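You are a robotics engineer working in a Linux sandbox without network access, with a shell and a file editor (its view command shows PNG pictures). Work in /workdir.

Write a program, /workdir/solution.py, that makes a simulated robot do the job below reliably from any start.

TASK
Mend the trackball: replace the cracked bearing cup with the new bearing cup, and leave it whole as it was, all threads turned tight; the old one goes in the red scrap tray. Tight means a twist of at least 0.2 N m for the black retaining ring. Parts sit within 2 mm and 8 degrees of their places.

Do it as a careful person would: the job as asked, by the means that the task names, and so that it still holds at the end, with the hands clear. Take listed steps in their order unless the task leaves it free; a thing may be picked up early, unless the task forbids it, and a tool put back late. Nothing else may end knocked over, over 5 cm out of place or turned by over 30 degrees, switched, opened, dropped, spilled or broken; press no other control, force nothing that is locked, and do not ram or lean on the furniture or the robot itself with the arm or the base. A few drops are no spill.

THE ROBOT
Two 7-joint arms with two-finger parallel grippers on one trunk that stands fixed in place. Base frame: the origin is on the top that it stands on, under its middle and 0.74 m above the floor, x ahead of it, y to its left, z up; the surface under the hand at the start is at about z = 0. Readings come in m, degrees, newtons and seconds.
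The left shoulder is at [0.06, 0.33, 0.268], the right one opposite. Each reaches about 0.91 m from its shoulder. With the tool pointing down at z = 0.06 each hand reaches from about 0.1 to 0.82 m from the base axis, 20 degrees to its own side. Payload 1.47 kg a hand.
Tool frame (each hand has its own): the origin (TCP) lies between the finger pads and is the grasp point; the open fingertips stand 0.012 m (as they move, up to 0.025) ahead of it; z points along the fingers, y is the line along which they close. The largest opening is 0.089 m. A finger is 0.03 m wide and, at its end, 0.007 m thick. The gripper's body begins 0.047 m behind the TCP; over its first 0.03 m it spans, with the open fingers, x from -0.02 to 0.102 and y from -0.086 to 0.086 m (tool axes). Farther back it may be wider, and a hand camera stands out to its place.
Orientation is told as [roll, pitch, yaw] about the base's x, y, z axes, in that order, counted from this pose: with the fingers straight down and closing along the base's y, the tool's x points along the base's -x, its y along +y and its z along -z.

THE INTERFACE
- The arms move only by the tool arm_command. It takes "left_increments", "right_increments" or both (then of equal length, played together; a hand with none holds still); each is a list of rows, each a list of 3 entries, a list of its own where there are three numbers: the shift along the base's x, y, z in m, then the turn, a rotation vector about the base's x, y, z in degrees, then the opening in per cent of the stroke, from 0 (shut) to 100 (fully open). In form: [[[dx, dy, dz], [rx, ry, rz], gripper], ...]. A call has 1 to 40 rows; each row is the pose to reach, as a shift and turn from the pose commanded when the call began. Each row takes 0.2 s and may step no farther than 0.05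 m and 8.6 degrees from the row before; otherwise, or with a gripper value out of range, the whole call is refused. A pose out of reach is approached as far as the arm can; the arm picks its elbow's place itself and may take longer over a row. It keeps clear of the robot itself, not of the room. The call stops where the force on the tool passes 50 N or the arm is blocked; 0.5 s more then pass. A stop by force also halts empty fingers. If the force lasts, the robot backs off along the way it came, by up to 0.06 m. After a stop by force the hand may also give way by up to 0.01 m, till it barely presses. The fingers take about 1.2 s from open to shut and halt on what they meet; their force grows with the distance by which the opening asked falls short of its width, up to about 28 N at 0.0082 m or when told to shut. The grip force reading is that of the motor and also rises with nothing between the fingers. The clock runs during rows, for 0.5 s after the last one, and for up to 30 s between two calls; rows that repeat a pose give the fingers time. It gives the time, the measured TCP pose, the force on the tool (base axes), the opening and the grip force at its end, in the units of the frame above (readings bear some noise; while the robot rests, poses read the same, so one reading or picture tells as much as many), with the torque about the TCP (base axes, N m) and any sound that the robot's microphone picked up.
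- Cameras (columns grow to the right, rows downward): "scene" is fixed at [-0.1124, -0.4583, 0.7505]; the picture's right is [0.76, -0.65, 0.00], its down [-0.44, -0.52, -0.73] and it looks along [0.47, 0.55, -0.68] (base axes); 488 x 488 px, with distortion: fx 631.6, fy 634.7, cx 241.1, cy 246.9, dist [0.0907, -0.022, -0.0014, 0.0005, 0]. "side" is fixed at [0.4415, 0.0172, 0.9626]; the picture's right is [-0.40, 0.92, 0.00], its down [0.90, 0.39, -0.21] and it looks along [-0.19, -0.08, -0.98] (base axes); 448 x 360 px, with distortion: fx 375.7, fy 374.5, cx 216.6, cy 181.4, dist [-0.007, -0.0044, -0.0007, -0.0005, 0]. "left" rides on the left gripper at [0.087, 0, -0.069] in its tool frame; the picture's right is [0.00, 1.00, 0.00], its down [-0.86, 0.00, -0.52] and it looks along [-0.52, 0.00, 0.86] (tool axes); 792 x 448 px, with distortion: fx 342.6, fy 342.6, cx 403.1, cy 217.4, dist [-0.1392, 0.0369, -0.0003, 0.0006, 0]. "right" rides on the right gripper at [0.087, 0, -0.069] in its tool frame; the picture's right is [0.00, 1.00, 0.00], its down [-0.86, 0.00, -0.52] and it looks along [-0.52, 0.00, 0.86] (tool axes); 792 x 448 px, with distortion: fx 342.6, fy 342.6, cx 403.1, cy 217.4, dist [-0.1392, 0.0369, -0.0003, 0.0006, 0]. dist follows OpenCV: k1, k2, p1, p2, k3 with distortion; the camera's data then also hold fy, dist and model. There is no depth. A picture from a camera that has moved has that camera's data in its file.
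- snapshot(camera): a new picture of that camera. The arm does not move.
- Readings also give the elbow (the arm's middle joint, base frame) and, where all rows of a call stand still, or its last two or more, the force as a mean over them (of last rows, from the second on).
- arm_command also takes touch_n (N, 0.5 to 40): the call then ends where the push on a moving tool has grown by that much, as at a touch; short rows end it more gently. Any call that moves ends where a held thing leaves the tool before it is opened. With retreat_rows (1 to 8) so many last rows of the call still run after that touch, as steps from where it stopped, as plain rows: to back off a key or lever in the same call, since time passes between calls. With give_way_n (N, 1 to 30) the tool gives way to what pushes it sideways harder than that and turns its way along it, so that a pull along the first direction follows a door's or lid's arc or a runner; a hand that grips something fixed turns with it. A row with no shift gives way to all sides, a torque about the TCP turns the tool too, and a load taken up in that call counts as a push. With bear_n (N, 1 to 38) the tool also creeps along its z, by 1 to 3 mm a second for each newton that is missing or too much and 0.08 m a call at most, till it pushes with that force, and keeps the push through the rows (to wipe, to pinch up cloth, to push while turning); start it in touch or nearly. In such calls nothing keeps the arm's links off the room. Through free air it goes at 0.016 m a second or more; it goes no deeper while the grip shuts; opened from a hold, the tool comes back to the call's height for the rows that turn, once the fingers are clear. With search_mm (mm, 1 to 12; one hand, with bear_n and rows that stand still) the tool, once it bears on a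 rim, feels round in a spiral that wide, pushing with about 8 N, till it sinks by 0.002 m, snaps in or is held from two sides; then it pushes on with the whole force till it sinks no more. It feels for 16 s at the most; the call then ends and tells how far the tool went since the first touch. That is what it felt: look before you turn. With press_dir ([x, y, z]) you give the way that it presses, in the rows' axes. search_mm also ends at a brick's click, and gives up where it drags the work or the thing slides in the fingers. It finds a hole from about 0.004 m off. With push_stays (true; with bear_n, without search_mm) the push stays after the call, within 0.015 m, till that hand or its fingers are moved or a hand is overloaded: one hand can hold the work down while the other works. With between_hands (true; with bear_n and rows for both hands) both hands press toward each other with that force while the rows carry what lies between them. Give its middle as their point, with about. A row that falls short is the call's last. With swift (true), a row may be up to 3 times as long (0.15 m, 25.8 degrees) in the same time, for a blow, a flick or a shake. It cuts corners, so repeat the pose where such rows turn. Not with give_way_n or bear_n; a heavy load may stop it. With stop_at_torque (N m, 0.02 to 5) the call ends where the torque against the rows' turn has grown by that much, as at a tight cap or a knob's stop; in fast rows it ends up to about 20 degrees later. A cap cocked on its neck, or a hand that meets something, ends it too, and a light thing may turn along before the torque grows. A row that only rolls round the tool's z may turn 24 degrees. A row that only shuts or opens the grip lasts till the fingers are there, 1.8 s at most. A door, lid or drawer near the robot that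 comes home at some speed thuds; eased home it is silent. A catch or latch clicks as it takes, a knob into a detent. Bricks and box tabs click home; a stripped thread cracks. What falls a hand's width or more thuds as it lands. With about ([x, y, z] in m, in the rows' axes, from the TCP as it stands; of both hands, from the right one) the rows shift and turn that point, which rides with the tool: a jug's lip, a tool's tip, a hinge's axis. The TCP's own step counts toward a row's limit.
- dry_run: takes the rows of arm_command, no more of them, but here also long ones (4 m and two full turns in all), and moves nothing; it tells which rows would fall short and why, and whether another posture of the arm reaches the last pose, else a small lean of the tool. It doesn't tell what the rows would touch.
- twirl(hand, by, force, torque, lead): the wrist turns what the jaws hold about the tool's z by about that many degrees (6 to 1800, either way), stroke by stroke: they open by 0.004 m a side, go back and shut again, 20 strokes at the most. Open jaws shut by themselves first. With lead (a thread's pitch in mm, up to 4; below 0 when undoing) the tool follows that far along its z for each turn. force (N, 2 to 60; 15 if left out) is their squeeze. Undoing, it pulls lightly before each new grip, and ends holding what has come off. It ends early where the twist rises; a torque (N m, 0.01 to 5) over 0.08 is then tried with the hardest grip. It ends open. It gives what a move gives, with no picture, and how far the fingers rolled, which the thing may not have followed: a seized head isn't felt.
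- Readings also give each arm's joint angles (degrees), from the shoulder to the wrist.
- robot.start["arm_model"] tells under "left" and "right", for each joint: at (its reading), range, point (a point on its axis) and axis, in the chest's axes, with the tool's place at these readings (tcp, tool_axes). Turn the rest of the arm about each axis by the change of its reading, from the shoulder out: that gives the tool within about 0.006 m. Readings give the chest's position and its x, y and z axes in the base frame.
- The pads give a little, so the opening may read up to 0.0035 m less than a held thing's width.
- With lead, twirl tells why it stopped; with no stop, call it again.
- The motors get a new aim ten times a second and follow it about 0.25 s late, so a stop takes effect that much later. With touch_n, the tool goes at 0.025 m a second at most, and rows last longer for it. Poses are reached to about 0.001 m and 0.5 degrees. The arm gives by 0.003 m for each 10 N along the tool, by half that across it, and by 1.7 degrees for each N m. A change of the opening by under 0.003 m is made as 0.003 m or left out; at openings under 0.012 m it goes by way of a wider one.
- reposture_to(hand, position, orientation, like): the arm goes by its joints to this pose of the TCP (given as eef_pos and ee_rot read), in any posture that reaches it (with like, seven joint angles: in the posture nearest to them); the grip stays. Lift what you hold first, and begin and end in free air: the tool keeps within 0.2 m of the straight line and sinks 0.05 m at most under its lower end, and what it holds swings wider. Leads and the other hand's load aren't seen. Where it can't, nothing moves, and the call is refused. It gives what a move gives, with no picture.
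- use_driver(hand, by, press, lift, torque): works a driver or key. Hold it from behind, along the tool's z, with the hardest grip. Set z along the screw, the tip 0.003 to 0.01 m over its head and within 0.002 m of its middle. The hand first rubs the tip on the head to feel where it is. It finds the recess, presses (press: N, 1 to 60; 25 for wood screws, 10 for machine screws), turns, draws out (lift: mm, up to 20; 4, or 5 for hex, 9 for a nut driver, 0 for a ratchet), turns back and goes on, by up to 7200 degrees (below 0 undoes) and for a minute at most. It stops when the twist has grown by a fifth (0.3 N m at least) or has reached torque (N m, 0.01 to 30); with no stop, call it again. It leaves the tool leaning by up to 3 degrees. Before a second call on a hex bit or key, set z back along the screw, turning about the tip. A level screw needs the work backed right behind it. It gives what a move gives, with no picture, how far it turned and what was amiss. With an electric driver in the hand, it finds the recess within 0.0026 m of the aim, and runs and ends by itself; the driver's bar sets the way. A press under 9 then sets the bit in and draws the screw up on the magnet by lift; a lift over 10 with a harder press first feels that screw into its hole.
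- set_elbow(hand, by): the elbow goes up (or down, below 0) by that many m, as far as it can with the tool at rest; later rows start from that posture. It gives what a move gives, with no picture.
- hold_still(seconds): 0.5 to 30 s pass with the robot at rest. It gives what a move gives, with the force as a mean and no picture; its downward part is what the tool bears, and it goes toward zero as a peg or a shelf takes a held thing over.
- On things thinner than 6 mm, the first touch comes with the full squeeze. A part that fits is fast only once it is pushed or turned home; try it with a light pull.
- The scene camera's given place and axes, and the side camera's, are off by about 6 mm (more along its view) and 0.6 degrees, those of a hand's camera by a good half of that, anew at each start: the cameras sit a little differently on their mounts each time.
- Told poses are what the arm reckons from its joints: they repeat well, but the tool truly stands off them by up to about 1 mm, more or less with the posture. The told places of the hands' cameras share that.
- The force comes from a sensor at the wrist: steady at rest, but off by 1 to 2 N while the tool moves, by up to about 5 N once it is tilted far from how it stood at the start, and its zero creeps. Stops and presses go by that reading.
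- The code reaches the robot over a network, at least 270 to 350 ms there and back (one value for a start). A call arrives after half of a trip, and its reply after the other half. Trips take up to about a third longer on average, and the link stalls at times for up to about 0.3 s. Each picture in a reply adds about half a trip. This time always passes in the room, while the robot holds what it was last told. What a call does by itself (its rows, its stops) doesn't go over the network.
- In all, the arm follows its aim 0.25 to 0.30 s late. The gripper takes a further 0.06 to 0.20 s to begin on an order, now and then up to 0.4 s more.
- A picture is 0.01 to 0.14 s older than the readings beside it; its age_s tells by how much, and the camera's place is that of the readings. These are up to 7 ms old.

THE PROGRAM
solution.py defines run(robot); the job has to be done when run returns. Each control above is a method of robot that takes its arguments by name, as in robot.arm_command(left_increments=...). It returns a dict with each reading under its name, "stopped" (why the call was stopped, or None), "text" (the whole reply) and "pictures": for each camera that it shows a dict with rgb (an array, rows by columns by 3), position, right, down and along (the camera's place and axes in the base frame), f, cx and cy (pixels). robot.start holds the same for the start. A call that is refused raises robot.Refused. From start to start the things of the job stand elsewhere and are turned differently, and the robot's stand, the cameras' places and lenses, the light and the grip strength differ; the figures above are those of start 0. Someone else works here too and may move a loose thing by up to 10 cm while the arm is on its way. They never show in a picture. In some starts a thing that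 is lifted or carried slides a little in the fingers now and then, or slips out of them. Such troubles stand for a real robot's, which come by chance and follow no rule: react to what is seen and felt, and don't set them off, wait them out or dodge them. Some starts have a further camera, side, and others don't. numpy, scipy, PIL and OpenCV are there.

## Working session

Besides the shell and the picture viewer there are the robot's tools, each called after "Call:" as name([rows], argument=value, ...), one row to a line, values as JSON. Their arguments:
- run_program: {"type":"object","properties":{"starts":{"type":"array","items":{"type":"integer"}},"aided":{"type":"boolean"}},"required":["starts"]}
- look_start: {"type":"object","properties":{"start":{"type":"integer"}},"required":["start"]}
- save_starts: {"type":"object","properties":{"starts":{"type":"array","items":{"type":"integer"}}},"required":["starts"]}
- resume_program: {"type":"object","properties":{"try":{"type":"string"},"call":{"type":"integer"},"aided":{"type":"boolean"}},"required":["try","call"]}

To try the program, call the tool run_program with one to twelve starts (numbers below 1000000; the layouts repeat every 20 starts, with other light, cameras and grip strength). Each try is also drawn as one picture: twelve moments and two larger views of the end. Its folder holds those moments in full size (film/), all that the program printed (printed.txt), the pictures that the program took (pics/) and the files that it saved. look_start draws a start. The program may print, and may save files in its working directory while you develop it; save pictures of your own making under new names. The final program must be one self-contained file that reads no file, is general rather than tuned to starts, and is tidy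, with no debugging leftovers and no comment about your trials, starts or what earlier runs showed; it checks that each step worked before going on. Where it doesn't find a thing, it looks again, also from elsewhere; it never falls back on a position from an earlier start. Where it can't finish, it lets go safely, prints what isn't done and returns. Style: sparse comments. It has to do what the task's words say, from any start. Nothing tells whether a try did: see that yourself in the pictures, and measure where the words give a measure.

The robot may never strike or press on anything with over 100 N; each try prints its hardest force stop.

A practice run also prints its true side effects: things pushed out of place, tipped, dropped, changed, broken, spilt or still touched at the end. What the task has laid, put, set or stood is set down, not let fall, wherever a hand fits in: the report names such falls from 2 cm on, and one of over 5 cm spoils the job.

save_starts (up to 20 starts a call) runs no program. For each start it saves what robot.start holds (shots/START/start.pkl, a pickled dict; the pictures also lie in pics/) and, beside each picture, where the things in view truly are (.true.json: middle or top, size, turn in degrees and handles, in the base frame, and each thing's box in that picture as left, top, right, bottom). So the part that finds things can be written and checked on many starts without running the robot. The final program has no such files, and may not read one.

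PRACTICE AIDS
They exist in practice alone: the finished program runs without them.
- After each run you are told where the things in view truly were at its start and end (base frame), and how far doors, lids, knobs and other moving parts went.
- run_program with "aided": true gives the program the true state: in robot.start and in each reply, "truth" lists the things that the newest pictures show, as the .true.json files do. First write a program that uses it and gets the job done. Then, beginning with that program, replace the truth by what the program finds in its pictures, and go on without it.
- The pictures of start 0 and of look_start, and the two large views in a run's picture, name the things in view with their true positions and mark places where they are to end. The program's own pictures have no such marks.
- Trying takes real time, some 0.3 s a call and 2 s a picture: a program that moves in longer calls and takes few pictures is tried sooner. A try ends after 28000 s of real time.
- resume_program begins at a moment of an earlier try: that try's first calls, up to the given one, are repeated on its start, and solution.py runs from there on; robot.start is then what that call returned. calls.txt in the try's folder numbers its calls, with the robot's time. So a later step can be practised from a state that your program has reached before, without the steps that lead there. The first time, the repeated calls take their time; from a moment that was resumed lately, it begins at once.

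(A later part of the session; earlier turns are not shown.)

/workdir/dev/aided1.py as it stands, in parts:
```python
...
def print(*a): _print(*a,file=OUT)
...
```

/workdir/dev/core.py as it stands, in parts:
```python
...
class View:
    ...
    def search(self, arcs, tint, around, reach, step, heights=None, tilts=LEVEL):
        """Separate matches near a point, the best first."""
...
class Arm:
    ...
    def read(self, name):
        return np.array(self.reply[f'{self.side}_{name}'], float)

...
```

Call:
run_program(starts=[100,101,102,103,104,105,106,107,108,109,110,111], aided=false)

```text
start 100: the program ran to its end; ended at 368 s after 211 calls; force stops 0; side effects: none; picture: runs/026_start100/film.png
truly, at the start (base frame, m): new bearing cup middle [0.399, -0.155, 0.021], turned 105.0 degrees; red ball middle [0.295, 0.0, 0.049], turned -90.0 degrees; black retaining ring middle [0.295, 0.0, 0.043], turned -90.0 degrees; cracked bearing cup middle [0.295, 0.0, 0.035], turned -90.0 degrees; scrap tray top [0.282, -0.185, 0.014], turned -132.0 degrees; trackball housing middle [0.295, 0.0, 0.024], turned -90.0 degrees; leaflet middle [0.597, 0.002, 0.133], turned -94.0 degrees; blue kit board middle [0.305, 0.0, 0.009], turned -90.0 degrees; red scrap tray middle [0.282, -0.185, 0.019], turned -132.0 degrees
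truly, at the end (base frame, m): new bearing cup middle [0.295, 0.0, 0.035], turned 149.0 degrees; red ball middle [0.295, 0.0, 0.049], turned -89.0 degrees; black retaining ring middle [0.295, 0.0, 0.043], turned -32.0 degrees; cracked bearing cup middle [0.282, -0.187, 0.025], turned -82.0 degrees; scrap tray top [0.282, -0.185, 0.014], turned -132.0 degrees; trackball housing middle [0.295, 0.0, 0.024], turned -91.0 degrees; blue kit board middle [0.305, 0.0, 0.009], turned -90.0 degrees; red scrap tray middle [0.282, -0.185, 0.019], turned -132.0 degrees; leaflet middle [0.597, 0.002, 0.133], turned -94.0 degrees; second keyboard half middle [0.248, 0.637, 0.021], turned -90.0 degrees
The trackball is mended.

start 101: the program ran to its end; ended at 334 s after 177 calls; force stops 0; side effects: none; picture: runs/026_start101/film.png
truly, at the start (base frame, m): new bearing cup middle [0.293, -0.099, 0.021], turned -54.0 degrees; red ball middle [0.245, 0.1, 0.049], turned -90.0 degrees; black retaining ring middle [0.245, 0.1, 0.043], turned -90.0 degrees; scrap tray top [0.2, -0.105, 0.014], turned -90.0 degrees; leaflet middle [0.52, 0.155, 0.133], turned -88.0 degrees; trackball housing middle [0.245, 0.1, 0.024], turned -90.0 degrees; blue kit board middle [0.255, 0.1, 0.009], turned -90.0 degrees; red scrap tray middle [0.2, -0.105, 0.019], turned -90.0 degrees
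truly, at the end (base frame, m): new bearing cup middle [0.245, 0.101, 0.035], turned -92.0 degrees; red ball middle [0.245, 0.101, 0.049], turned -91.0 degrees; black retaining ring middle [0.245, 0.1, 0.043], turned -93.0 degrees; cracked bearing cup middle [0.2, -0.107, 0.025], turned -90.0 degrees; scrap tray top [0.2, -0.105, 0.014], turned -90.0 degrees; trackball housing middle [0.245, 0.1, 0.024], turned -91.0 degrees; blue kit board middle [0.255, 0.1, 0.009], turned -90.0 degrees; red scrap tray middle [0.2, -0.105, 0.019], turned -90.0 degrees; leaflet middle [0.52, 0.155, 0.133], turned -88.0 degrees
The trackball is mended.

start 102: the program ran to its end; ended at 349 s after 187 calls; force stops 0; side effects: none; picture: runs/026_start102/film.png
truly, at the start (base frame, m): new bearing cup middle [0.344, -0.148, 0.021], turned -146.0 degrees; red ball middle [0.295, 0.05, 0.049], turned -90.0 degrees; black retaining ring middle [0.295, 0.05, 0.043], turned -90.0 degrees; cracked bearing cup middle [0.295, 0.05, 0.035], turned -90.0 degrees; scrap tray top [0.25, -0.155, 0.014], turned -90.0 degrees; leaflet middle [0.555, -0.057, 0.133], turned -90.0 degrees; trackball housing middle [0.295, 0.05, 0.024], turned -90.0 degrees; red scrap tray middle [0.25, -0.155, 0.019], turned -90.0 degrees; blue kit board middle [0.305, 0.05, 0.009], turned -90.0 degrees
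truly, at the end (base frame, m): new bearing cup middle [0.295, 0.051, 0.035], turned 150.0 degrees; red ball middle [0.295, 0.051, 0.049], turned -93.0 degrees; black retaining ring middle [0.295, 0.05, 0.043], turned -92.0 degrees; cracked bearing cup middle [0.252, -0.153, 0.025], turned -89.0 degrees; scrap tray top [0.25, -0.155, 0.014], turned -90.0 degrees; trackball housing middle [0.295, 0.05, 0.024], turned -91.0 degrees; blue kit board middle [0.305, 0.05, 0.009], turned -90.0 degrees; red scrap tray middle [0.25, -0.155, 0.019], turned -90.0 degrees; leaflet middle [0.555, -0.057, 0.133], turned -90.0 degrees; second keyboard half middle [0.248, 0.687, 0.021], turned -90.0 degrees
The trackball is mended.

start 103: the program ran to its end; ended at 307 s after 172 calls; force stops 0; side effects: none; picture: runs/026_start103/film.png
truly, at the start (base frame, m): new bearing cup middle [0.403, -0.05, 0.021], turned -68.0 degrees; red ball middle [0.295, 0.1, 0.049], turned -90.0 degrees; black retaining ring middle [0.295, 0.1, 0.043], turned -90.0 degrees; cracked bearing cup middle [0.295, 0.1, 0.035], turned -90.0 degrees; scrap tray top [0.25, -0.105, 0.014], turned -90.0 degrees; red scrap tray middle [0.25, -0.105, 0.019], turned -90.0 degrees; leaflet middle [0.558, 0.041, 0.133], turned -91.0 degrees; trackball housing middle [0.295, 0.1, 0.024], turned -90.0 degrees; blue kit board middle [0.305, 0.1, 0.009], turned -90.0 degrees
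truly, at the end (base frame, m): new bearing cup middle [0.295, 0.1, 0.035], turned -92.0 degrees; red ball middle [0.295, 0.1, 0.049], turned -89.0 degrees; black retaining ring middle [0.295, 0.1, 0.043], turned -99.0 degrees; cracked bearing cup middle [0.251, -0.105, 0.025], turned -89.0 degrees; scrap tray top [0.25, -0.105, 0.014], turned -90.0 degrees; trackball housing middle [0.295, 0.1, 0.024], turned -91.0 degrees; red scrap tray middle [0.25, -0.105, 0.019], turned -90.0 degrees; blue kit board middle [0.305, 0.1, 0.009], turned -90.0 degrees; leaflet middle [0.558, 0.041, 0.133], turned -91.0 degrees; second keyboard half middle [0.248, 0.737, 0.021], turned -90.0 degrees
The trackball is mended.

start 104: the program ran to its end; ended at 310 s after 172 calls; force stops 0; side effects: none; picture: runs/026_start104/film.png
truly, at the start (base frame, m): new bearing cup middle [0.285, -0.059, 0.021], turned -90.0 degrees; red ball middle [0.245, 0.15, 0.049], turned -90.0 degrees; black retaining ring middle [0.245, 0.15, 0.043], turned -90.0 degrees; cracked bearing cup middle [0.245, 0.15, 0.035], turned -90.0 degrees; scrap tray top [0.2, -0.055, 0.014], turned -90.0 degrees; leaflet middle [0.537, 0.117, 0.133], turned -96.0 degrees; trackball housing middle [0.245, 0.15, 0.024], turned -90.0 degrees; blue kit board middle [0.255, 0.15, 0.009], turned -90.0 degrees; red scrap tray middle [0.2, -0.055, 0.019], turned -90.0 degrees
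truly, at the end (base frame, m): new bearing cup middle [0.245, 0.149, 0.035], turned -91.0 degrees; red ball middle [0.245, 0.149, 0.049], turned -89.0 degrees; black retaining ring middle [0.245, 0.15, 0.043], turned -90.0 degrees; cracked bearing cup middle [0.2, -0.056, 0.025], turned -89.0 degrees; scrap tray top [0.2, -0.055, 0.014], turned -90.0 degrees; red scrap tray middle [0.2, -0.055, 0.019], turned -90.0 degrees; trackball housing middle [0.245, 0.15, 0.024], turned -89.0 degrees; blue kit board middle [0.255, 0.15, 0.009], turned -90.0 degrees; leaflet middle [0.537, 0.117, 0.133], turned -96.0 degrees
The trackball is mended.

start 105: the program ran to its end; ended at 311 s after 170 calls; force stops 0; side effects: none; picture: runs/026_start105/film.png
truly, at the start (base frame, m): new bearing cup middle [0.302, -0.06, 0.021], turned -46.0 degrees; red ball middle [0.245, 0.1, 0.049], turned -90.0 degrees; black retaining ring middle [0.245, 0.1, 0.043], turned -90.0 degrees; scrap tray top [0.2, -0.105, 0.014], turned -90.0 degrees; leaflet middle [0.558, 0.002, 0.133], turned -89.0 degrees; trackball housing middle [0.245, 0.1, 0.024], turned -90.0 degrees; blue kit board middle [0.255, 0.1, 0.009], turned -90.0 degrees; red scrap tray middle [0.2, -0.105, 0.019], turned -90.0 degrees
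truly, at the end (base frame, m): new bearing cup middle [0.244, 0.1, 0.035], turned -91.0 degrees; red ball middle [0.244, 0.1, 0.049], turned -94.0 degrees; black retaining ring middle [0.245, 0.1, 0.043], turned -93.0 degrees; cracked bearing cup middle [0.201, -0.105, 0.025], turned -89.0 degrees; scrap tray top [0.2, -0.105, 0.014], turned -90.0 degrees; trackball housing middle [0.245, 0.1, 0.024], turned -91.0 degrees; blue kit board middle [0.255, 0.1, 0.009], turned -90.0 degrees; red scrap tray middle [0.2, -0.105, 0.019], turned -90.0 degrees; leaflet middle [0.558, 0.002, 0.133], turned -89.0 degrees
The trackball is mended.

start 106: the program ran to its end; ended at 421 s after 199 calls; force stops 0; side effects: none; picture: runs/026_start106/film.png
truly, at the start (base frame, m): new bearing cup middle [0.428, -0.028, 0.018], turned -179.0 degrees; red ball middle [0.295, 0.05, 0.049], turned -90.0 degrees; black retaining ring middle [0.295, 0.05, 0.043], turned -90.0 degrees; scrap tray top [0.269, -0.093, 0.014], turned -52.0 degrees; leaflet middle [0.587, -0.051, 0.133], turned -89.0 degrees; red scrap tray middle [0.269, -0.093, 0.019], turned -52.0 degrees; trackball housing middle [0.295, 0.05, 0.024], turned -90.0 degrees; blue kit board middle [0.305, 0.05, 0.009], turned -90.0 degrees
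truly, at the end (base frame, m): new bearing cup middle [0.295, 0.05, 0.035], turned 149.0 degrees; red ball middle [0.295, 0.05, 0.049], turned -90.0 degrees; black retaining ring middle [0.295, 0.05, 0.043], turned -61.0 degrees; cracked bearing cup middle [0.269, -0.093, 0.025], turned -90.0 degrees; scrap tray top [0.269, -0.093, 0.014], turned -52.0 degrees; trackball housing middle [0.295, 0.05, 0.024], turned -91.0 degrees; blue kit board middle [0.305, 0.05, 0.009], turned -90.0 degrees; red scrap tray middle [0.269, -0.093, 0.019], turned -52.0 degrees; leaflet middle [0.587, -0.051, 0.133], turned -89.0 degrees; second keyboard half middle [0.248, 0.687, 0.021], turned -90.0 degrees
The trackball is mended.

start 107: the program ran to its end; ended at 322 s after 170 calls; force stops 0; side effects: none; picture: runs/026_start107/film.png
truly, at the start (base frame, m): new bearing cup middle [0.314, -0.121, 0.021], turned 137.0 degrees; red ball middle [0.245, 0.0, 0.049], turned -90.0 degrees; black retaining ring middle [0.245, 0.0, 0.043], turned -90.0 degrees; scrap tray top [0.2, -0.205, 0.014], turned -90.0 degrees; leaflet middle [0.517, -0.035, 0.133], turned -84.0 degrees; trackball housing middle [0.245, 0.0, 0.024], turned -90.0 degrees; blue kit board middle [0.255, 0.0, 0.009], turned -90.0 degrees; red scrap tray middle [0.2, -0.205, 0.019], turned -90.0 degrees
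truly, at the end (base frame, m): new bearing cup middle [0.245, 0.0, 0.035], turned 149.0 degrees; red ball middle [0.245, 0.0, 0.049], turned -94.0 degrees; black retaining ring middle [0.245, 0.0, 0.043], turned -92.0 degrees; cracked bearing cup middle [0.213, -0.183, 0.025], turned -89.0 degrees; scrap tray top [0.2, -0.205, 0.014], turned -90.0 degrees; trackball housing middle [0.245, 0.0, 0.024], turned -91.0 degrees; blue kit board middle [0.255, 0.0, 0.009], turned -90.0 degrees; leaflet middle [0.517, -0.035, 0.133], turned -84.0 degrees; red scrap tray middle [0.2, -0.205, 0.019], turned -90.0 degrees
The trackball is mended.

start 108: the program ran to its end; ended at 320 s after 171 calls; force stops 0; side effects: none; picture: runs/026_start108/film.png
truly, at the start (base frame, m): new bearing cup middle [0.308, -0.086, 0.021], turned -21.0 degrees; red ball middle [0.245, 0.1, 0.049], turned -90.0 degrees; black retaining ring middle [0.245, 0.1, 0.043], turned -90.0 degrees; scrap tray top [0.194, -0.05, 0.014], turned -62.0 degrees; leaflet middle [0.529, 0.054, 0.133], turned -87.0 degrees; red scrap tray middle [0.194, -0.05, 0.019], turned -62.0 degrees; trackball housing middle [0.245, 0.1, 0.024], turned -90.0 degrees; blue kit board middle [0.255, 0.1, 0.009], turned -90.0 degrees
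truly, at the end (base frame, m): new bearing cup middle [0.245, 0.1, 0.035], turned -90.0 degrees; red ball middle [0.245, 0.1, 0.049], turned -89.0 degrees; black retaining ring middle [0.245, 0.1, 0.043], turned -91.0 degrees; cracked bearing cup middle [0.192, -0.049, 0.025], turned -89.0 degrees; scrap tray top [0.194, -0.05, 0.014], turned -62.0 degrees; trackball housing middle [0.245, 0.1, 0.024], turned -90.0 degrees; red scrap tray middle [0.194, -0.05, 0.019], turned -62.0 degrees; blue kit board middle [0.255, 0.1, 0.009], turned -90.0 degrees; leaflet middle [0.529, 0.054, 0.133], turned -87.0 degrees; second keyboard half middle [0.198, 0.737, 0.021], turned -90.0 degrees
The trackball is mended.

start 109: the program ran to its end; ended at 315 s after 171 calls; force stops 0; side effects: none; picture: runs/026_start109/film.png
truly, at the start (base frame, m): new bearing cup middle [0.385, -0.058, 0.021], turned -106.0 degrees; red ball middle [0.295, 0.05, 0.049], turned -90.0 degrees; black retaining ring middle [0.295, 0.05, 0.043], turned -90.0 degrees; cracked bearing cup middle [0.295, 0.05, 0.035], turned -90.0 degrees; scrap tray top [0.25, -0.082, 0.014], turned -167.0 degrees; leaflet middle [0.598, 0.07, 0.133], turned -91.0 degrees; trackball housing middle [0.295, 0.05, 0.024], turned -90.0 degrees; blue kit board middle [0.305, 0.05, 0.009], turned -90.0 degrees; red scrap tray middle [0.25, -0.082, 0.019], turned -167.0 degrees
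truly, at the end (base frame, m): new bearing cup middle [0.294, 0.05, 0.035], turned -88.0 degrees; red ball middle [0.294, 0.05, 0.049], turned -92.0 degrees; black retaining ring middle [0.295, 0.05, 0.043], turned -92.0 degrees; cracked bearing cup middle [0.251, -0.082, 0.025], turned -89.0 degrees; scrap tray top [0.25, -0.082, 0.014], turned -167.0 degrees; trackball housing middle [0.295, 0.05, 0.024], turned -91.0 degrees; blue kit board middle [0.305, 0.05, 0.009], turned -90.0 degrees; red scrap tray middle [0.25, -0.082, 0.019], turned -167.0 degrees; leaflet middle [0.598, 0.07, 0.133], turned -91.0 degrees
The trackball is mended.

start 110: the program ran to its end; ended at 327 s after 181 calls; force stops 0; side effects: none; picture: runs/026_start110/film.png
truly, at the start (base frame, m): new bearing cup middle [0.321, -0.019, 0.021], turned -53.0 degrees; red ball middle [0.245, 0.2, 0.049], turned -90.0 degrees; black retaining ring middle [0.245, 0.2, 0.043], turned -90.0 degrees; scrap tray top [0.2, -0.005, 0.014], turned -90.0 degrees; leaflet middle [0.54, 0.223, 0.133], turned -91.0 degrees; trackball housing middle [0.245, 0.2, 0.024], turned -90.0 degrees; blue kit board middle [0.255, 0.2, 0.009], turned -90.0 degrees; red scrap tray middle [0.2, -0.005, 0.019], turned -90.0 degrees
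truly, at the end (base frame, m): new bearing cup middle [0.244, 0.2, 0.035], turned -91.0 degrees; red ball middle [0.244, 0.2, 0.049], turned -91.0 degrees; black retaining ring middle [0.245, 0.2, 0.043], turned -91.0 degrees; cracked bearing cup middle [0.2, -0.006, 0.025], turned -89.0 degrees; scrap tray top [0.2, -0.005, 0.014], turned -90.0 degrees; red scrap tray middle [0.2, -0.005, 0.019], turned -90.0 degrees; trackball housing middle [0.245, 0.2, 0.024], turned -91.0 degrees; blue kit board middle [0.255, 0.2, 0.009], turned -90.0 degrees; leaflet middle [0.54, 0.223, 0.133], turned -91.0 degrees
The trackball is mended.

start 111: the program ran to its end; ended at 337 s after 180 calls; force stops 0; side effects: none; picture: runs/026_start111/film.png
truly, at the start (base frame, m): new bearing cup middle [0.29, -0.025, 0.021], turned -117.0 degrees; red ball middle [0.245, 0.15, 0.049], turned -90.0 degrees; black retaining ring middle [0.245, 0.15, 0.043], turned -90.0 degrees; scrap tray top [0.2, -0.055, 0.014], turned -90.0 degrees; leaflet middle [0.527, 0.152, 0.133], turned -79.0 degrees; red scrap tray middle [0.2, -0.055, 0.019], turned -90.0 degrees; trackball housing middle [0.245, 0.15, 0.024], turned -90.0 degrees; blue kit board middle [0.255, 0.15, 0.009], turned -90.0 degrees
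truly, at the end (base frame, m): new bearing cup middle [0.245, 0.15, 0.035], turned -92.0 degrees; red ball middle [0.245, 0.15, 0.049], turned -90.0 degrees; black retaining ring middle [0.245, 0.15, 0.043], turned -63.0 degrees; cracked bearing cup middle [0.202, -0.055, 0.025], turned -89.0 degrees; scrap tray top [0.2, -0.055, 0.014], turned -90.0 degrees; red scrap tray middle [0.2, -0.055, 0.019], turned -90.0 degrees; trackball housing middle [0.245, 0.15, 0.024], turned -91.0 degrees; blue kit board middle [0.255, 0.15, 0.009], turned -90.0 degrees; leaflet middle [0.527, 0.152, 0.133], turned -79.0 degrees
The trackball is mended.
```

```bash
cd /workdir && ls runs/026_start100 && head -c 1500 runs/026_start100/calls.txt; echo; for d in runs/026_start1*; do echo "== $d"; grep -n -i "twirl" $d/calls.txt | cut -c1-260; done
```

```text
calls.txt
film
film.png
pics
printed.txt
solution.py
1 1.4 s arm_command
2 5.1 s arm_command
3 6.5 s arm_command
4 9.3 s arm_command
5 9.8 s dry_run
6 11.5 s arm_command
7 11.8 s snapshot
8 12.6 s dry_run
9 14.7 s arm_command
10 16.0 s set_elbow
11 16.4 s snapshot
12 17.2 s dry_run
13 21.5 s arm_command
14 21.9 s snapshot
15 22.6 s dry_run
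16 26.7 s arm_command
17 27.1 s snapshot
18 28.6 s dry_run
19 30.9 s arm_command
20 31.3 s snapshot
21 31.9 s dry_run
22 33.1 s arm_command
23 33.5 s snapshot
24 34.6 s dry_run
25 37.3 s arm_command
26 37.7 s snapshot
27 38.4 s dry_run
28 41.1 s arm_command
29 41.5 s snapshot
30 45.5 s dry_run
31 48.2 s arm_command
32 49.5 s set_elbow
33 49.9 s snapshot
34 50.8 s dry_run
35 53.0 s arm_command
36 54.2 s set_elbow
37 54.6 s snapshot
38 55.5 s dry_run
39 56.7 s arm_command
40 58.8 s arm_command
41 60.7 s arm_command
42 108.5 s twirl
43 110.5 s arm_command
44 110.9 s dry_run
45 113.8 s arm_command
46 114.2 s dry_run
47 114.5 s dry_run
48 114.9 s dry_run
49 115.3 s dry_run
50 115.7 s dry_run
51 116.1 s dry_run
52 116.4 s dry_run
53 117.2 s dry_run
54 117.5 s dry_run
55 117.9 s dry_run
56 118.2 s dry_run
57 118.7 s dry_run
58 119.0 s dry_run
59 119.4 s dry_run
60 120.3 s dry_run
61 122.2 s arm_command
62 122.6 s dry_run
63 124.4 s arm_command
64 125.9 s arm_command
65 127.8 s arm_command
66 129.5 s arm_command
67 131.2 s arm_command
68 131.5 s dry_run
69 132.9 s arm_command
70 134.6 s set_elbow
71 135.0 s snapshot
72 135.9 s dry_run
73 137.2 s arm_command
74 138.4 s set_elbow
75 138.8 s snapshot
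76
== runs/026_start100
42:42 108.5 s twirl
197:197 347.6 s twirl
== runs/026_start101
39:39 101.7 s twirl
163:163 313.1 s twirl
== runs/026_start102
39:39 102.0 s twirl
173:173 328.6 s twirl
== runs/026_start103
39:39 98.7 s twirl
158:158 287.2 s twirl
== runs/026_start104
38:38 96.9 s twirl
158:158 291.0 s twirl
== runs/026_start105
39:39 98.9 s twirl
156:156 291.5 s twirl
== runs/026_start106
51:51 176.8 s twirl
185:185 400.8 s twirl
== runs/026_start107
38:38 97.6 s twirl
156:156 301.5 s twirl
== runs/026_start108
39:39 99.7 s twirl
157:157 299.5 s twirl
== runs/026_start109
38:38 95.5 s twirl
157:157 296.8 s twirl
== runs/026_start110
44:44 105.3 s twirl
166:166 306.5 s twirl
== runs/026_start111
48:48 115.2 s twirl
166:166 316.6 s twirl
```

View /workdir/runs/026_start100/film.png

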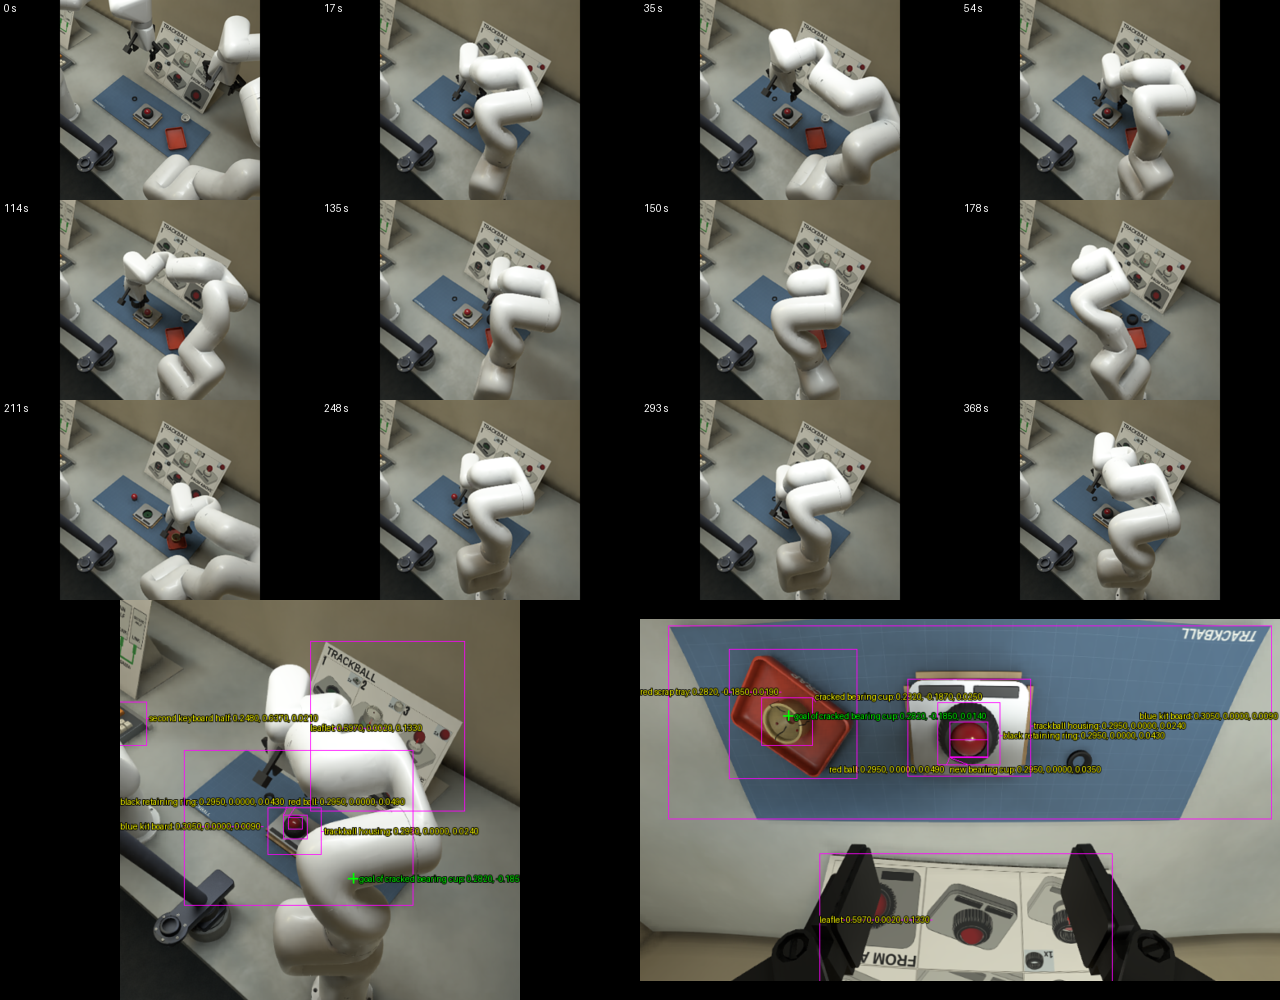

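```bash
cd /workdir && cat dev/hooks.py; ls runs | tail -30 | tr '\n' ' '; echo; tail -30 runs/025_start87/out.txt | cut -c1-260
```

```text
# ---- development harness (not part of the final file)
import traceback as _tb, json as _json
_OUT=open('out.txt','w',buffering=1)
def _log(*a): print(*a,file=_OUT)
_N={'black retaining ring':'ring','red ball':'ball','cracked bearing cup':'old','new bearing cup':'new','red scrap tray':'tray','trackball housing':'house','blue kit board':'board'}
class _Spy:
    def __init__(s,r): s.r=r; s.start=r.start; s.Refused=r.Refused; s.n=0; s.seen={}; s.pics=0; s.last=r.start
    def __getattr__(s,name):
        f=getattr(s.r,name)
        def call(**kw):
            rep=f(**kw); s.n+=1
            if name=='snapshot':
                s.pics+=1
                t=rep.get('truth'); ch=[]
                if t:
                    for x in (t['things'] if isinstance(t,dict) else t):
                        if x['name'] in _N:
                            v=(x['centre'],x['yaw'],x['tilt'])
                            if s.seen.get(x['name'])!=v: ch.append(f"{_N[x['name']]}={v}"); s.seen[x['name']]=v
                _log(f'  #{s.n} SNAP',*ch)
            elif name=='dry_run':
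                if 'every row is in reach' not in rep['text']: _log(f'  #{s.n} DRY',np.round(kw['right_increments'][-1][0],3),round(kw['right_increments'][-1][1][2]),rep['text'][:260].replace('\n',' '))
            else:
                s.last=rep
                ex=[l[:200] for l in rep['text'].split('\n') if not l.startswith(('left_','right_','chest','time_s','left joints','right joints'))]
                o={k:v for k,v in kw.items() if 'increments' not in k}
                _log(f"  #{s.n} {name[:5]} {o or ''} t{rep['time_s']} p{rep['right_eef_pos']} r{rep['right_ee_rot']} F{rep['right_contact_force']} w{rep['right_width']} g{rep['right_grip_force']} J{[int(j) for j in rep['right_joint angles']]}",*ex)
            return rep
        return call
def _fmt(v):
    if isinstance(v,Pose): return f'Pose({np.round(v.centre,4).tolist()} tilt {np.round(np.degrees(np.arcsin(v.axis[:2]))).tolist()} q {v.quality:.2f})'
    if isinstance(v,Part): return v.name
    if isinstance(v,np.ndarray): return str(np.round(v,4).tolist()) if v.size<8 else f'arr{v.shape}'
    if isinstance(v,(list,tuple)): return '['+', '.join(_fmt(x) for x in v[:3])+']' if not (v and isinstance(v[0],Arc)) and not isinstance(v,Tint) else '.'
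    if isinstance(v,float): return f'{v:.4g}'
    return str(v)[:40]
def _wrap(owner,name,pre=False):
    f=getattr(owner,name)
    def g(self,*a,**k):
        if pre: _log(f'> {name}',*map(_fmt,a))
        r=f(self,*a,**k)
        if not pre or r is not None: _log(f'= {name}',*([_fmt(x) for x in a[:1] if isinstance(x,Part)]),'->',_fmt(r))
        return r
    setattr(owner,name,g)
for _n in ('locate','bead_angle','tray','ball_offset'): _wrap(View,_n)
for _n in ('take_stock','take_ring_off','take_ball_out','scrap_old_cup','fit_new_cup','put_ball_back','screw_ring_on','check_scrap','recover','park','grasp','set_down','press_home','find'): _wrap(Job,_n,True)
_search=View.search
def _s(self,arcs,tint,around,reach,*a,**k):
    r=_search(self,arcs,tint,around,reach,*a,**k)
    if np.max(reach)>0.1: _log('= search',_fmt(r))
    return r
View.search=_s
_me=mount_error
def mount_error(v,p):
    r=_me(v,p); _log('= mount',_fmt(r),[round(float(x.quality),2) for x in p]); return r
def _init(self,*a):
    Exception.__init__(self,*a); _log('!!!',type(self).__name__,*a); print('!',str(a[0])[:100])
Setback.__init__=_init; Unfinished.__init__=_init
_att=Job.attempt
def _a(self,step):
    try: return _att(self,step)
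    except Unfinished: raise
    except Exception: _log('!!! CRASH',_tb.format_exc()); raise
Job.attempt=_a
_run=run
def run(robot):
    try: _run(_Spy(robot))
    except Exception: _log(_tb.format_exc()); raise
024_start74 024_start75 024_start76 024_start77 024_start78 024_start79 025_start80 025_start81 025_start82 025_start83 025_start84 025_start85 025_start86 025_start87 025_start88 025_start89 025_start90 025_start91 026_start100 026_start101 026_start102 026_start103 026_start104 026_start105 026_start106 026_start107 026_start108 026_start109 026_start110 026_start111 
  #147 arm_c  t255.7 p[0.2448, 0.0002, 0.06] r[-0.1, -0.4, 0.1] F[0.3, -0.5, 0.2] w0.0704 g0.0 J[42, 1, 17, 147, -1, 31, -118]
  #148 arm_c  t257.2 p[0.2438, 0.0004, 0.0984] r[0.0, -0.4, 0.2] F[0.2, -0.4, 0.1] w0.0704 g0.1 J[43, -5, 18, 146, 1, 38, -120]
  #150 arm_c  t258.9 p[0.2799, -0.0001, 0.098] r[-0.1, 0.3, -0.2] F[0.3, -0.4, 0.4] w0.0704 g0.0 J[40, -1, 15, 142, 0, 39, -124]
  #151 SNAP new=([0.244, 0.0, 0.035], 150.0, 0) ball=([0.244, 0.0, 0.049], -92.0, 7) ring=([0.245, 0.0, 0.047], 90.0, 0)
= locate retaining ring -> Pose([0.2446, 0.0001, 0.0468] tilt [-0.0, -0.0] q 0.73)
= press_home -> Pose([0.2446, 0.0001, 0.0468] tilt [-0.0, -0.0] q 0.73)
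> grasp retaining ring Pose([0.2446, 0.0001, 0.0468] tilt [-0.0, -0.0] q 0.73)
  #153 arm_c  t261.6 p[0.2443, 0.0002, 0.0857] r[0.2, -0.1, -0.2] F[0.3, -0.3, 0.2] w0.0704 g0.0 J[42, -3, 18, 147, 1, 35, -120]
  #154 arm_c {'touch_n': 5} t263.7 p[0.2441, 0.0003, 0.0603] r[0.2, 0.0, -0.2] F[0.2, -0.2, 0.2] w0.0704 g0.1 J[42, 1, 18, 147, 0, 30, -118]
  #155 arm_c  t265.6 p[0.2441, 0.0001, 0.0606] r[0.2, 0.0, -0.2] F[0.4, -0.4, 0.4] w0.0584 g26.0 J[42, 1, 18, 147, 0, 31, -118]
  #156 arm_c {'bear_n': 6} t267.5 p[0.2442, 0.0002, 0.0605] r[0.1, 0.0, -0.2] F[-0.9, -2.1, 5.8] w0.0584 g26.7 J[42, 1, 18, 147, 0, 31, -118]
  #157 twirl {'hand': 'right', 'by': 1080, 'force': 30, 'torque': 0.4, 'lead': np.float64(2.0)} t308.5 p[0.244, 0.0004, 0.0574] r[0.1, 0.2, 172.9] F[0.5, -0.3, 0.3] w0.0728 g0.1 J[37, 1, 23, 147, -1, 30, 69] fingers rolled: 584.0 strokes: 5 stopped: the twist 
  #158 arm_c  t309.9 p[0.244, 0.0004, 0.0573] r[0.1, 0.2, 172.9] F[0.7, -0.3, 0.4] w0.0755 g0.0 J[37, 1, 23, 147, -1, 30, 69]
  #159 arm_c  t311.4 p[0.2443, 0.0006, 0.1001] r[0.0, 0.2, 172.9] F[0.5, -0.3, 0.2] w0.0755 g0.0 J[37, -5, 23, 146, 3, 39, 65]
  #161 arm_c  t315.2 p[0.2614, 0.0002, 0.0995] r[0.2, 0.1, -93.3] F[0.6, -0.1, 0.5] w0.0755 g0.1 J[40, -3, 18, 144, 1, 38, -29]
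  #162 arm_c  t318.8 p[0.28, 0.0002, 0.0996] r[-0.2, -0.1, -0.1] F[0.4, -0.2, 0.4] w0.0755 g0.1 J[41, -1, 14, 142, 0, 39, -123]
  #163 SNAP new=([0.245, 0.0, 0.035], 149.0, 0) ball=([0.245, 0.0, 0.049], -93.0, 7) ring=([0.245, 0.0, 0.043], -142.0, 0) house=([0.245, 0.0, 0.024], -91.0, 0)
= locate retaining ring -> Pose([0.245, 0.0, 0.043] tilt [-0.0, 0.0] q 0.83)
> check_scrap
  #165 arm_c  t322.2 p[0.2397, -0.0399, 0.2896] r[-0.1, -0.1, -0.1] F[0.7, -0.4, 0.3] w0.0755 g0.0 J[43, -27, 12, 132, 5, 74, -127]
  #166 SNAP
= tray -> [[0.2005, -0.204, 0.014], [0.112, 0.084], 90]
> find cracked cup
  #168 arm_c  t325.5 p[0.2436, -0.1822, 0.1003] r[0.2, 0.3, -0.1] F[0.6, -0.1, 0.5] w0.0755 g0.0 J[38, -38, 0, 172, 0, 45, -141]
  #169 SNAP
= locate cracked cup -> Pose([0.2089, -0.1816, 0.0245] tilt [-0.0, -0.0] q 0.82)
= find cracked cup -> Pose([0.2089, -0.1816, 0.0245] tilt [-0.0, -0.0] q 0.82)
> recover
  #170 arm_c  t328.2 p[0.2438, -0.1819, 0.1006] r[0.2, 0.2, 0.1] F[0.5, -0.1, 0.1] w0.0835 g0.1 J[38, -38, 0, 172, 0, 45, -142]
  #172 arm_c  t330.9 p[0.2999, 0.0004, 0.22] r[0.1, 0.1, 0.1] F[0.5, -0.2, 0.2] w0.0835 g0.1 J[43, -11, 9, 130, 2, 60, -127]
```

```bash
cd /workdir && python3 - <<'E'
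import glob,re
for d in sorted(glob.glob('runs/02[0-5]_start*')):
    try: L=open(d+'/out.txt').read().split('\n')
    except: continue
    seq=[]
    for l in L:
        m=re.search(r'ring=\(\[([^\]]*)\], (-?[\d.]+), (\d+)\)',l)
        if m:
            z=float(m.group(1).split(',')[2]); s=f'{m.group(2)[:-2]}@{int(z*1000)}'
            if not seq or seq[-1]!=s: seq.append(s)
        m=re.search(r"twirl .*'by': (-?\d+).*fingers rolled: (-?[\d.]+)",l)
        if m: seq.append(f'[{m.group(2)}]')
    print(d[5:],' '.join(seq))
E
```

```text
020_start27 -90@43 [-570.0] 89@23 87@23 [539.0] -96@43
020_start30 -90@43 [-620.0] 90@23 [547.0] -98@43
020_start48 -90@43 [-620.0] 90@23 [538.0] -92@43
020_start49 -90@43 [-570.0] 89@23 87@23 [538.0] -110@43
020_start51 -90@43 [-620.0] 90@23 86@23 [542.0] -66@43
020_start52 -90@43 [-620.0] 90@23 82@23 [528.0] -100@43
021_start53 -90@43 [-580.0] 90@23 120@23
021_start54 -90@43 [-620.0] 152@47 [-630.0] [0.0] [0.0] 154@47 [-620.0] [0.0] [0.0] 154@47 [-620.0] [0.0] [0.0] [-567.0] [0.0] [0.0] 154@47 [-567.0] [-59.0] [-363.0] 153@47 [-578.0] [-131.0] [0.0] 155@47 [-320.0] -133@23 [547.0] 46@43
021_start55 -90@43 [-580.0] 90@23 91@23 [548.0] -91@43
021_start56 -90@43 [-620.0] 159@47 [-260.0] -131@23
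021_start57 -90@43 [-560.0] 93@36
021_start58 -90@43 [-620.0] 152@47 [-441.0] -133@23 -134@23 [535.0] 45@43
022_start53 -90@43 [-580.0] 85@23 115@23 114@47 [551.0] -67@43
022_start54 -90@43 [-620.0] 154@47 [150.0] [-230.0] 154@23 154@47 [537.0] -28@43
022_start55 -90@43 [-580.0] 90@23 90@47 [548.0] -93@43
022_start57 -90@43 [-560.0] 87@36 166@23 167@47 [558.0] -15@43
022_start58 -90@43 [-620.0] 144@47 [150.0] [-230.0] 143@23 143@47 [544.0] -38@43
022_start59 -90@43 [-620.0] 113@44 -163@23 -163@47 [546.0] 15@43
023_start60 -90@43 [-560.0] 90@23 89@47 [549.0] -93@43
023_start61 -90@43 [-590.0] 90@23 90@47 [533.0] -92@43
023_start62 -90@43 [-570.0] 91@23 91@47 [538.0] -91@43
023_start63 -90@43 [-620.0] 85@23 85@47 [548.0] -97@43
023_start64 -90@43 [-620.0] 90@23 90@47 [531.0] -93@43
023_start65 -90@43 [-620.0] 96@23 97@47 [531.0] -85@43
023_start66 -90@43 [-580.0] 90@23 120@47 [548.0] -62@43
023_start67 -90@43 [-570.0] 89@23 82@47 [529.0] -100@43
023_start68 -90@43 [-620.0] 90@23 90@47 [538.0] -92@43
023_start69 -90@43 [-580.0] 90@23 91@47 [538.0] -91@43
023_start70 -90@43 [-620.0] 89@23 89@47 [528.0] -93@43
023_start71 -90@43 [-620.0] 89@23 113@47 [549.0] -69@43
024_start72 -90@43 [-620.0] 89@23 150@47 [534.0] -33@43
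024_start73 -90@43 [-580.0] 89@23 87@48 [150.0] [-220.0] 89@47 [549.0] -92@43
024_start74 -90@43 [-620.0] 84@23 76@47 [573.0] -128@43
024_start75 -90@43 [-570.0] 89@23 87@48 86@47 [544.0] -96@43
024_start76 -90@43 [-590.0] 90@23 88@48 [150.0] [-668.0] -68@47 [150.0] [-230.0] -69@47 [541.0] 110@43
024_start77 -90@43 [-560.0] 90@23 87@47 [544.0] -96@43
024_start78 -90@43 [-620.0] 83@23 72@47 [594.0] -167@43
024_start79 -90@43 [-620.0] 90@23 90@47 [534.0] -92@43
025_start80 -90@43 [-560.0] 90@23 90@47 [537.0] -91@43
025_start81 -90@43 [-620.0] 90@23 90@47 [538.0] -93@43
025_start82 -90@43 [-580.0] 90@23 90@47 [548.0] -93@43
025_start83 -90@43 [-620.0] 89@23 88@23 88@47 [548.0] -94@43
025_start84 -90@43 [-620.0] 90@23 89@47 [538.0] -93@43
025_start85 -90@43 [-620.0] 90@23 90@47 [528.0] -92@43
025_start86 -90@43 [-580.0] 89@23 120@47 [536.0] -62@43
025_start87 -90@43 [-570.0] 90@23 90@47 [584.0] -142@43
025_start88 -90@43 [-590.0] 90@23 90@47 [528.0] -92@43
025_start89 -90@43 [-580.0] 89@23 90@47 [537.0] -92@43
025_start90 -90@43 [-620.0] 90@23 90@47 [522.0] -92@43
025_start91 -90@43 [-620.0] 90@23 120@47 [532.0] -62@43
```

```bash
cd /workdir && for s in 103 100 101 102 106 110 111; do echo "== $s"; python3 - <<E
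L=[l.split() for l in open('runs/026_start$s/calls.txt')]
ab={'arm_command':'a','dry_run':'d','snapshot':'S','set_elbow':'e','twirl':'T'}
out='';t0=0
for l in L:
    t=float(l[1]); c=ab.get(l[3],'?')
    if t-t0>7 and c!='T': out+=f'<{t-t0:.0f}s>'
    out+=c+(f'{l[0]} ' if c in 'ST' else '')
    t0=t
print(out)
E
done; ls runs/026_start106/pics | head -80 | tr '\n' ' '
```

```text
== 103
aaaadaS7 daS10 daS13 daS16 daS19 daS22 daS25 daS28 daS31 daS34 daaaT39 adadaaaaadaeS52 daS55 daaaadaaaS65 aadaS70 daeS74 daS77 daaaadaaaaadaS91 daS94 daS97 daS100 daaaadaaaaaadaS115 daS118 daaaadaaaaadaS132 daS135 daaaadadaaaaaadaS152 daaaaT158 aadaS163 daS166 daS169 ada
== 100
aaaadaS7 daeS11 daS14 daS17 daS20 daS23 daS26 daS29 daeS33 daeS37 daaaT42 adadddddddddddddddadaaaaadaeS71 daeS75 daaaadaaaaadaeS90 daeS94 daaaadaaaS104 aadaS109 daS112 daS115 daaaadaaaaadaeS130 daS133 daS136 daS139 daaaadaaaaaadaS154 daS157 daaaadaaaaadaS171 daS174 daaaadadaaaaaadaS191 daaaaT197 aadaS202 daS205 daS208 ada
== 101
aaaadaS7 daS10 daS13 daS16 daS19 daS22 daS25 daS28 daS31 daS34 daaaT39 adadaaaaadaeS52 daeS56 daaaadaaaS66 aadaS71 daS74 daS77 daaaadaaaaadaS91 daS94 daS97 daS100 daaaadaaaaaadaeS116 daS119 daaaadaaaaadaS133 daeS137 daS140 daaaadadaaaaaadaS157 daaaaT163 aadaS168 daS171 daS174 ada
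== 102
aaaadaS7 daS10 daS13 daS16 daS19 daS22 daS25 daS28 daS31 daS34 daaaT39 adadaaaaadaS51 daS54 daaaadaaaS64 aadaS69 daS72 daS75 daaaadaaaaadaS89 daS92 daS95 daS98 daaaaadaS107 daS110 daS113 daaaadaaa<8s>aaaaadaS130 daS133 daaaadaaaaadaS147 daS150 daaaadadaaaaaadaS167 daaaaT173 aadaS178 daS181 daS184 ada
== 106
aaaadaS7 daS10 daS13 daS16 daS19 daS22 daS25 daS28 <17s>daS31 <10s>daS34 <11s>daS37 <14s>daS40 <9s>daS43 <8s>daS46 daaaT51 adadaaaaadaS63 daS66 daaaadaaaS76 aadaS81 daS84 daS87 daaaadaaaaadaS101 daS104 daS107 daS110 daaaadaaaaadaS124 daS127 daaaadaaaaaadaS142 daS145 daaaadaaaaadaS159 daS162 daaaadadaaaaaadaS179 daaaaT185 aadaS190 daS193 daS196 ada
== 110
aaaadaS7 daS10 daS13 daS16 daS19 daS22 ddaaS27 dddaaS33 daS36 daS39 daaaT44 adadaaaaadaS56 daS59 daaaadaaaS69 aadaS74 dddaaS80 daS83 daaaadaaaaadaS97 daeS101 daS104 daS107 daaaadaaaaaadaS122 daS125 daaaadaaaaadaS139 daeS143 daaaadadaaaaaadaS160 daaaaT166 aadaS171 daeS175 daS178 ada
== 111
aaaadaS7 daS10 daS13 daS16 daS19 daS22 daS25 daS28 daS31 daS34 daS37 daS40 daS43 daaaT48 adadaaaaadaS60 daS63 daaaadaaaS73 aadaS78 daS81 daS84 daaaadaaaaadaS98 daS101 daS104 daS107 daaaadaaaaaaadaS123 daS126 daaaadaaaaadaS140 daS143 daaaadadaaaaaadaS160 daaaaT166 aadaS171 daS174 daS177 ada
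000_left.json 000_left.png 000_right.json 000_right.png 000_scene.json 000_scene.png 000_side.json 000_side.png 008_right.json 008_right.png 012_right.json 012_right.png 016_right.json 016_right.png 020_right.json 020_right.png 023_right.json 023_right.png 027_right.json 027_right.png 031_right.json 031_right.png 034_right.json 034_right.png 038_right.json 038_right.png 042_right.json 042_right.png 046_right.json 046_right.png 050_right.json 050_right.png 054_right.json 054_right.png 058_right.json 058_right.png 078_right.json 078_right.png 081_right.json 081_right.png 093_right.json 093_right.png 098_right.json 098_right.png 101_right.json 101_right.png 105_right.json 105_right.png 120_right.json 120_right.png 123_right.json 123_right.png 127_right.json 127_right.png 130_right.json 130_right.png 146_right.json 146_right.png 149_right.json 149_right.png 165_right.json 165_right.png 168_right.json 168_right.png 184_right.json 184_right.png 187_right.json 187_right.png 205_right.json 205_right.png 218_right.json 218_right.png 221_right.json 221_right.png 224_right.json 224_right.png 
```

```bash
cd /workdir && cat dev/mont.py
```

```text
import sys,cv2,numpy as np
# usage: mont.py out cols scale files...
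out,cols,sc=sys.argv[1],int(sys.argv[2]),float(sys.argv[3])
ims=[]
for f in sys.argv[4:]:
    im=cv2.imread(f); im=cv2.resize(im,None,fx=sc,fy=sc,interpolation=cv2.INTER_CUBIC if sc>1 else cv2.INTER_AREA)
    cv2.putText(im,'/'.join(f.split('/')[-3::2])[-30:],(5,18),0,0.5,(0,255,255),1); ims.append(im)
h=max(i.shape[0] for i in ims); w=max(i.shape[1] for i in ims)
ims=[cv2.copyMakeBorder(i,0,h-i.shape[0],0,w-i.shape[1],0) for i in ims]
while len(ims)%cols: ims.append(np.zeros_like(ims[0]))
cv2.imwrite(out,np.vstack([np.hstack(ims[i:i+cols]) for i in range(0,len(ims),cols)]))
```

```bash
cd /workdir && P=runs/026_start106/pics; python3 dev/mont.py /tmp/m106.png 3 0.62 $P/023_right.png $P/034_right.png $P/038_right.png $P/042_right.png $P/046_right.png $P/050_right.png $P/054_right.png $P/058_right.png $P/146_right.png; ls runs/026_start102/pics/*right.png | xargs -n1 basename | tr '\n' ' '; echo; ls runs/026_start111/pics/*right.png | xargs -n1 basename | tr '\n' ' '
```

```text
000_right.png 008_right.png 012_right.png 016_right.png 020_right.png 023_right.png 027_right.png 031_right.png 034_right.png 038_right.png 042_right.png 063_right.png 066_right.png 078_right.png 084_right.png 087_right.png 091_right.png 107_right.png 110_right.png 114_right.png 117_right.png 127_right.png 131_right.png 134_right.png 153_right.png 157_right.png 172_right.png 175_right.png 194_right.png 206_right.png 209_right.png 212_right.png 
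000_right.png 008_right.png 012_right.png 016_right.png 020_right.png 023_right.png 027_right.png 031_right.png 034_right.png 038_right.png 042_right.png 045_right.png 049_right.png 053_right.png 074_right.png 077_right.png 089_right.png 095_right.png 098_right.png 102_right.png 118_right.png 121_right.png 125_right.png 128_right.png 146_right.png 149_right.png 165_right.png 168_right.png 187_right.png 199_right.png 202_right.png 205_right.png 
```

View /tmp/m106.png

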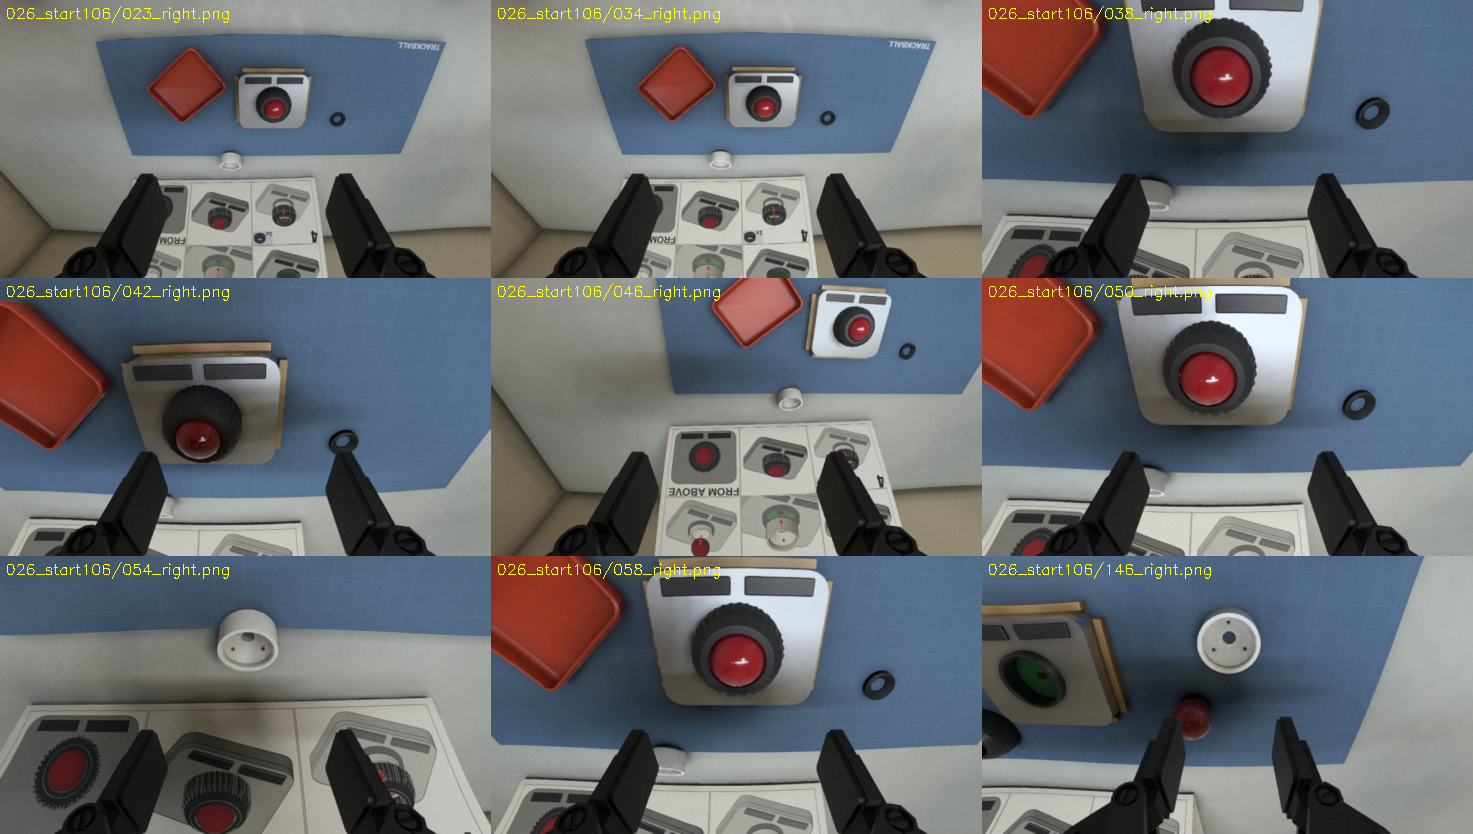

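```bash
cd /workdir && P=runs/026_start102/pics; Q=runs/026_start111/pics; python3 dev/mont.py /tmp/m102.png 3 0.62 $P/038_right.png $P/114_right.png $P/117_right.png $P/127_right.png $P/131_right.png $P/134_right.png $Q/034_right.png $Q/038_right.png $Q/042_right.png $Q/045_right.png $Q/049_right.png $Q/128_right.png
```

```text
(no output)
```

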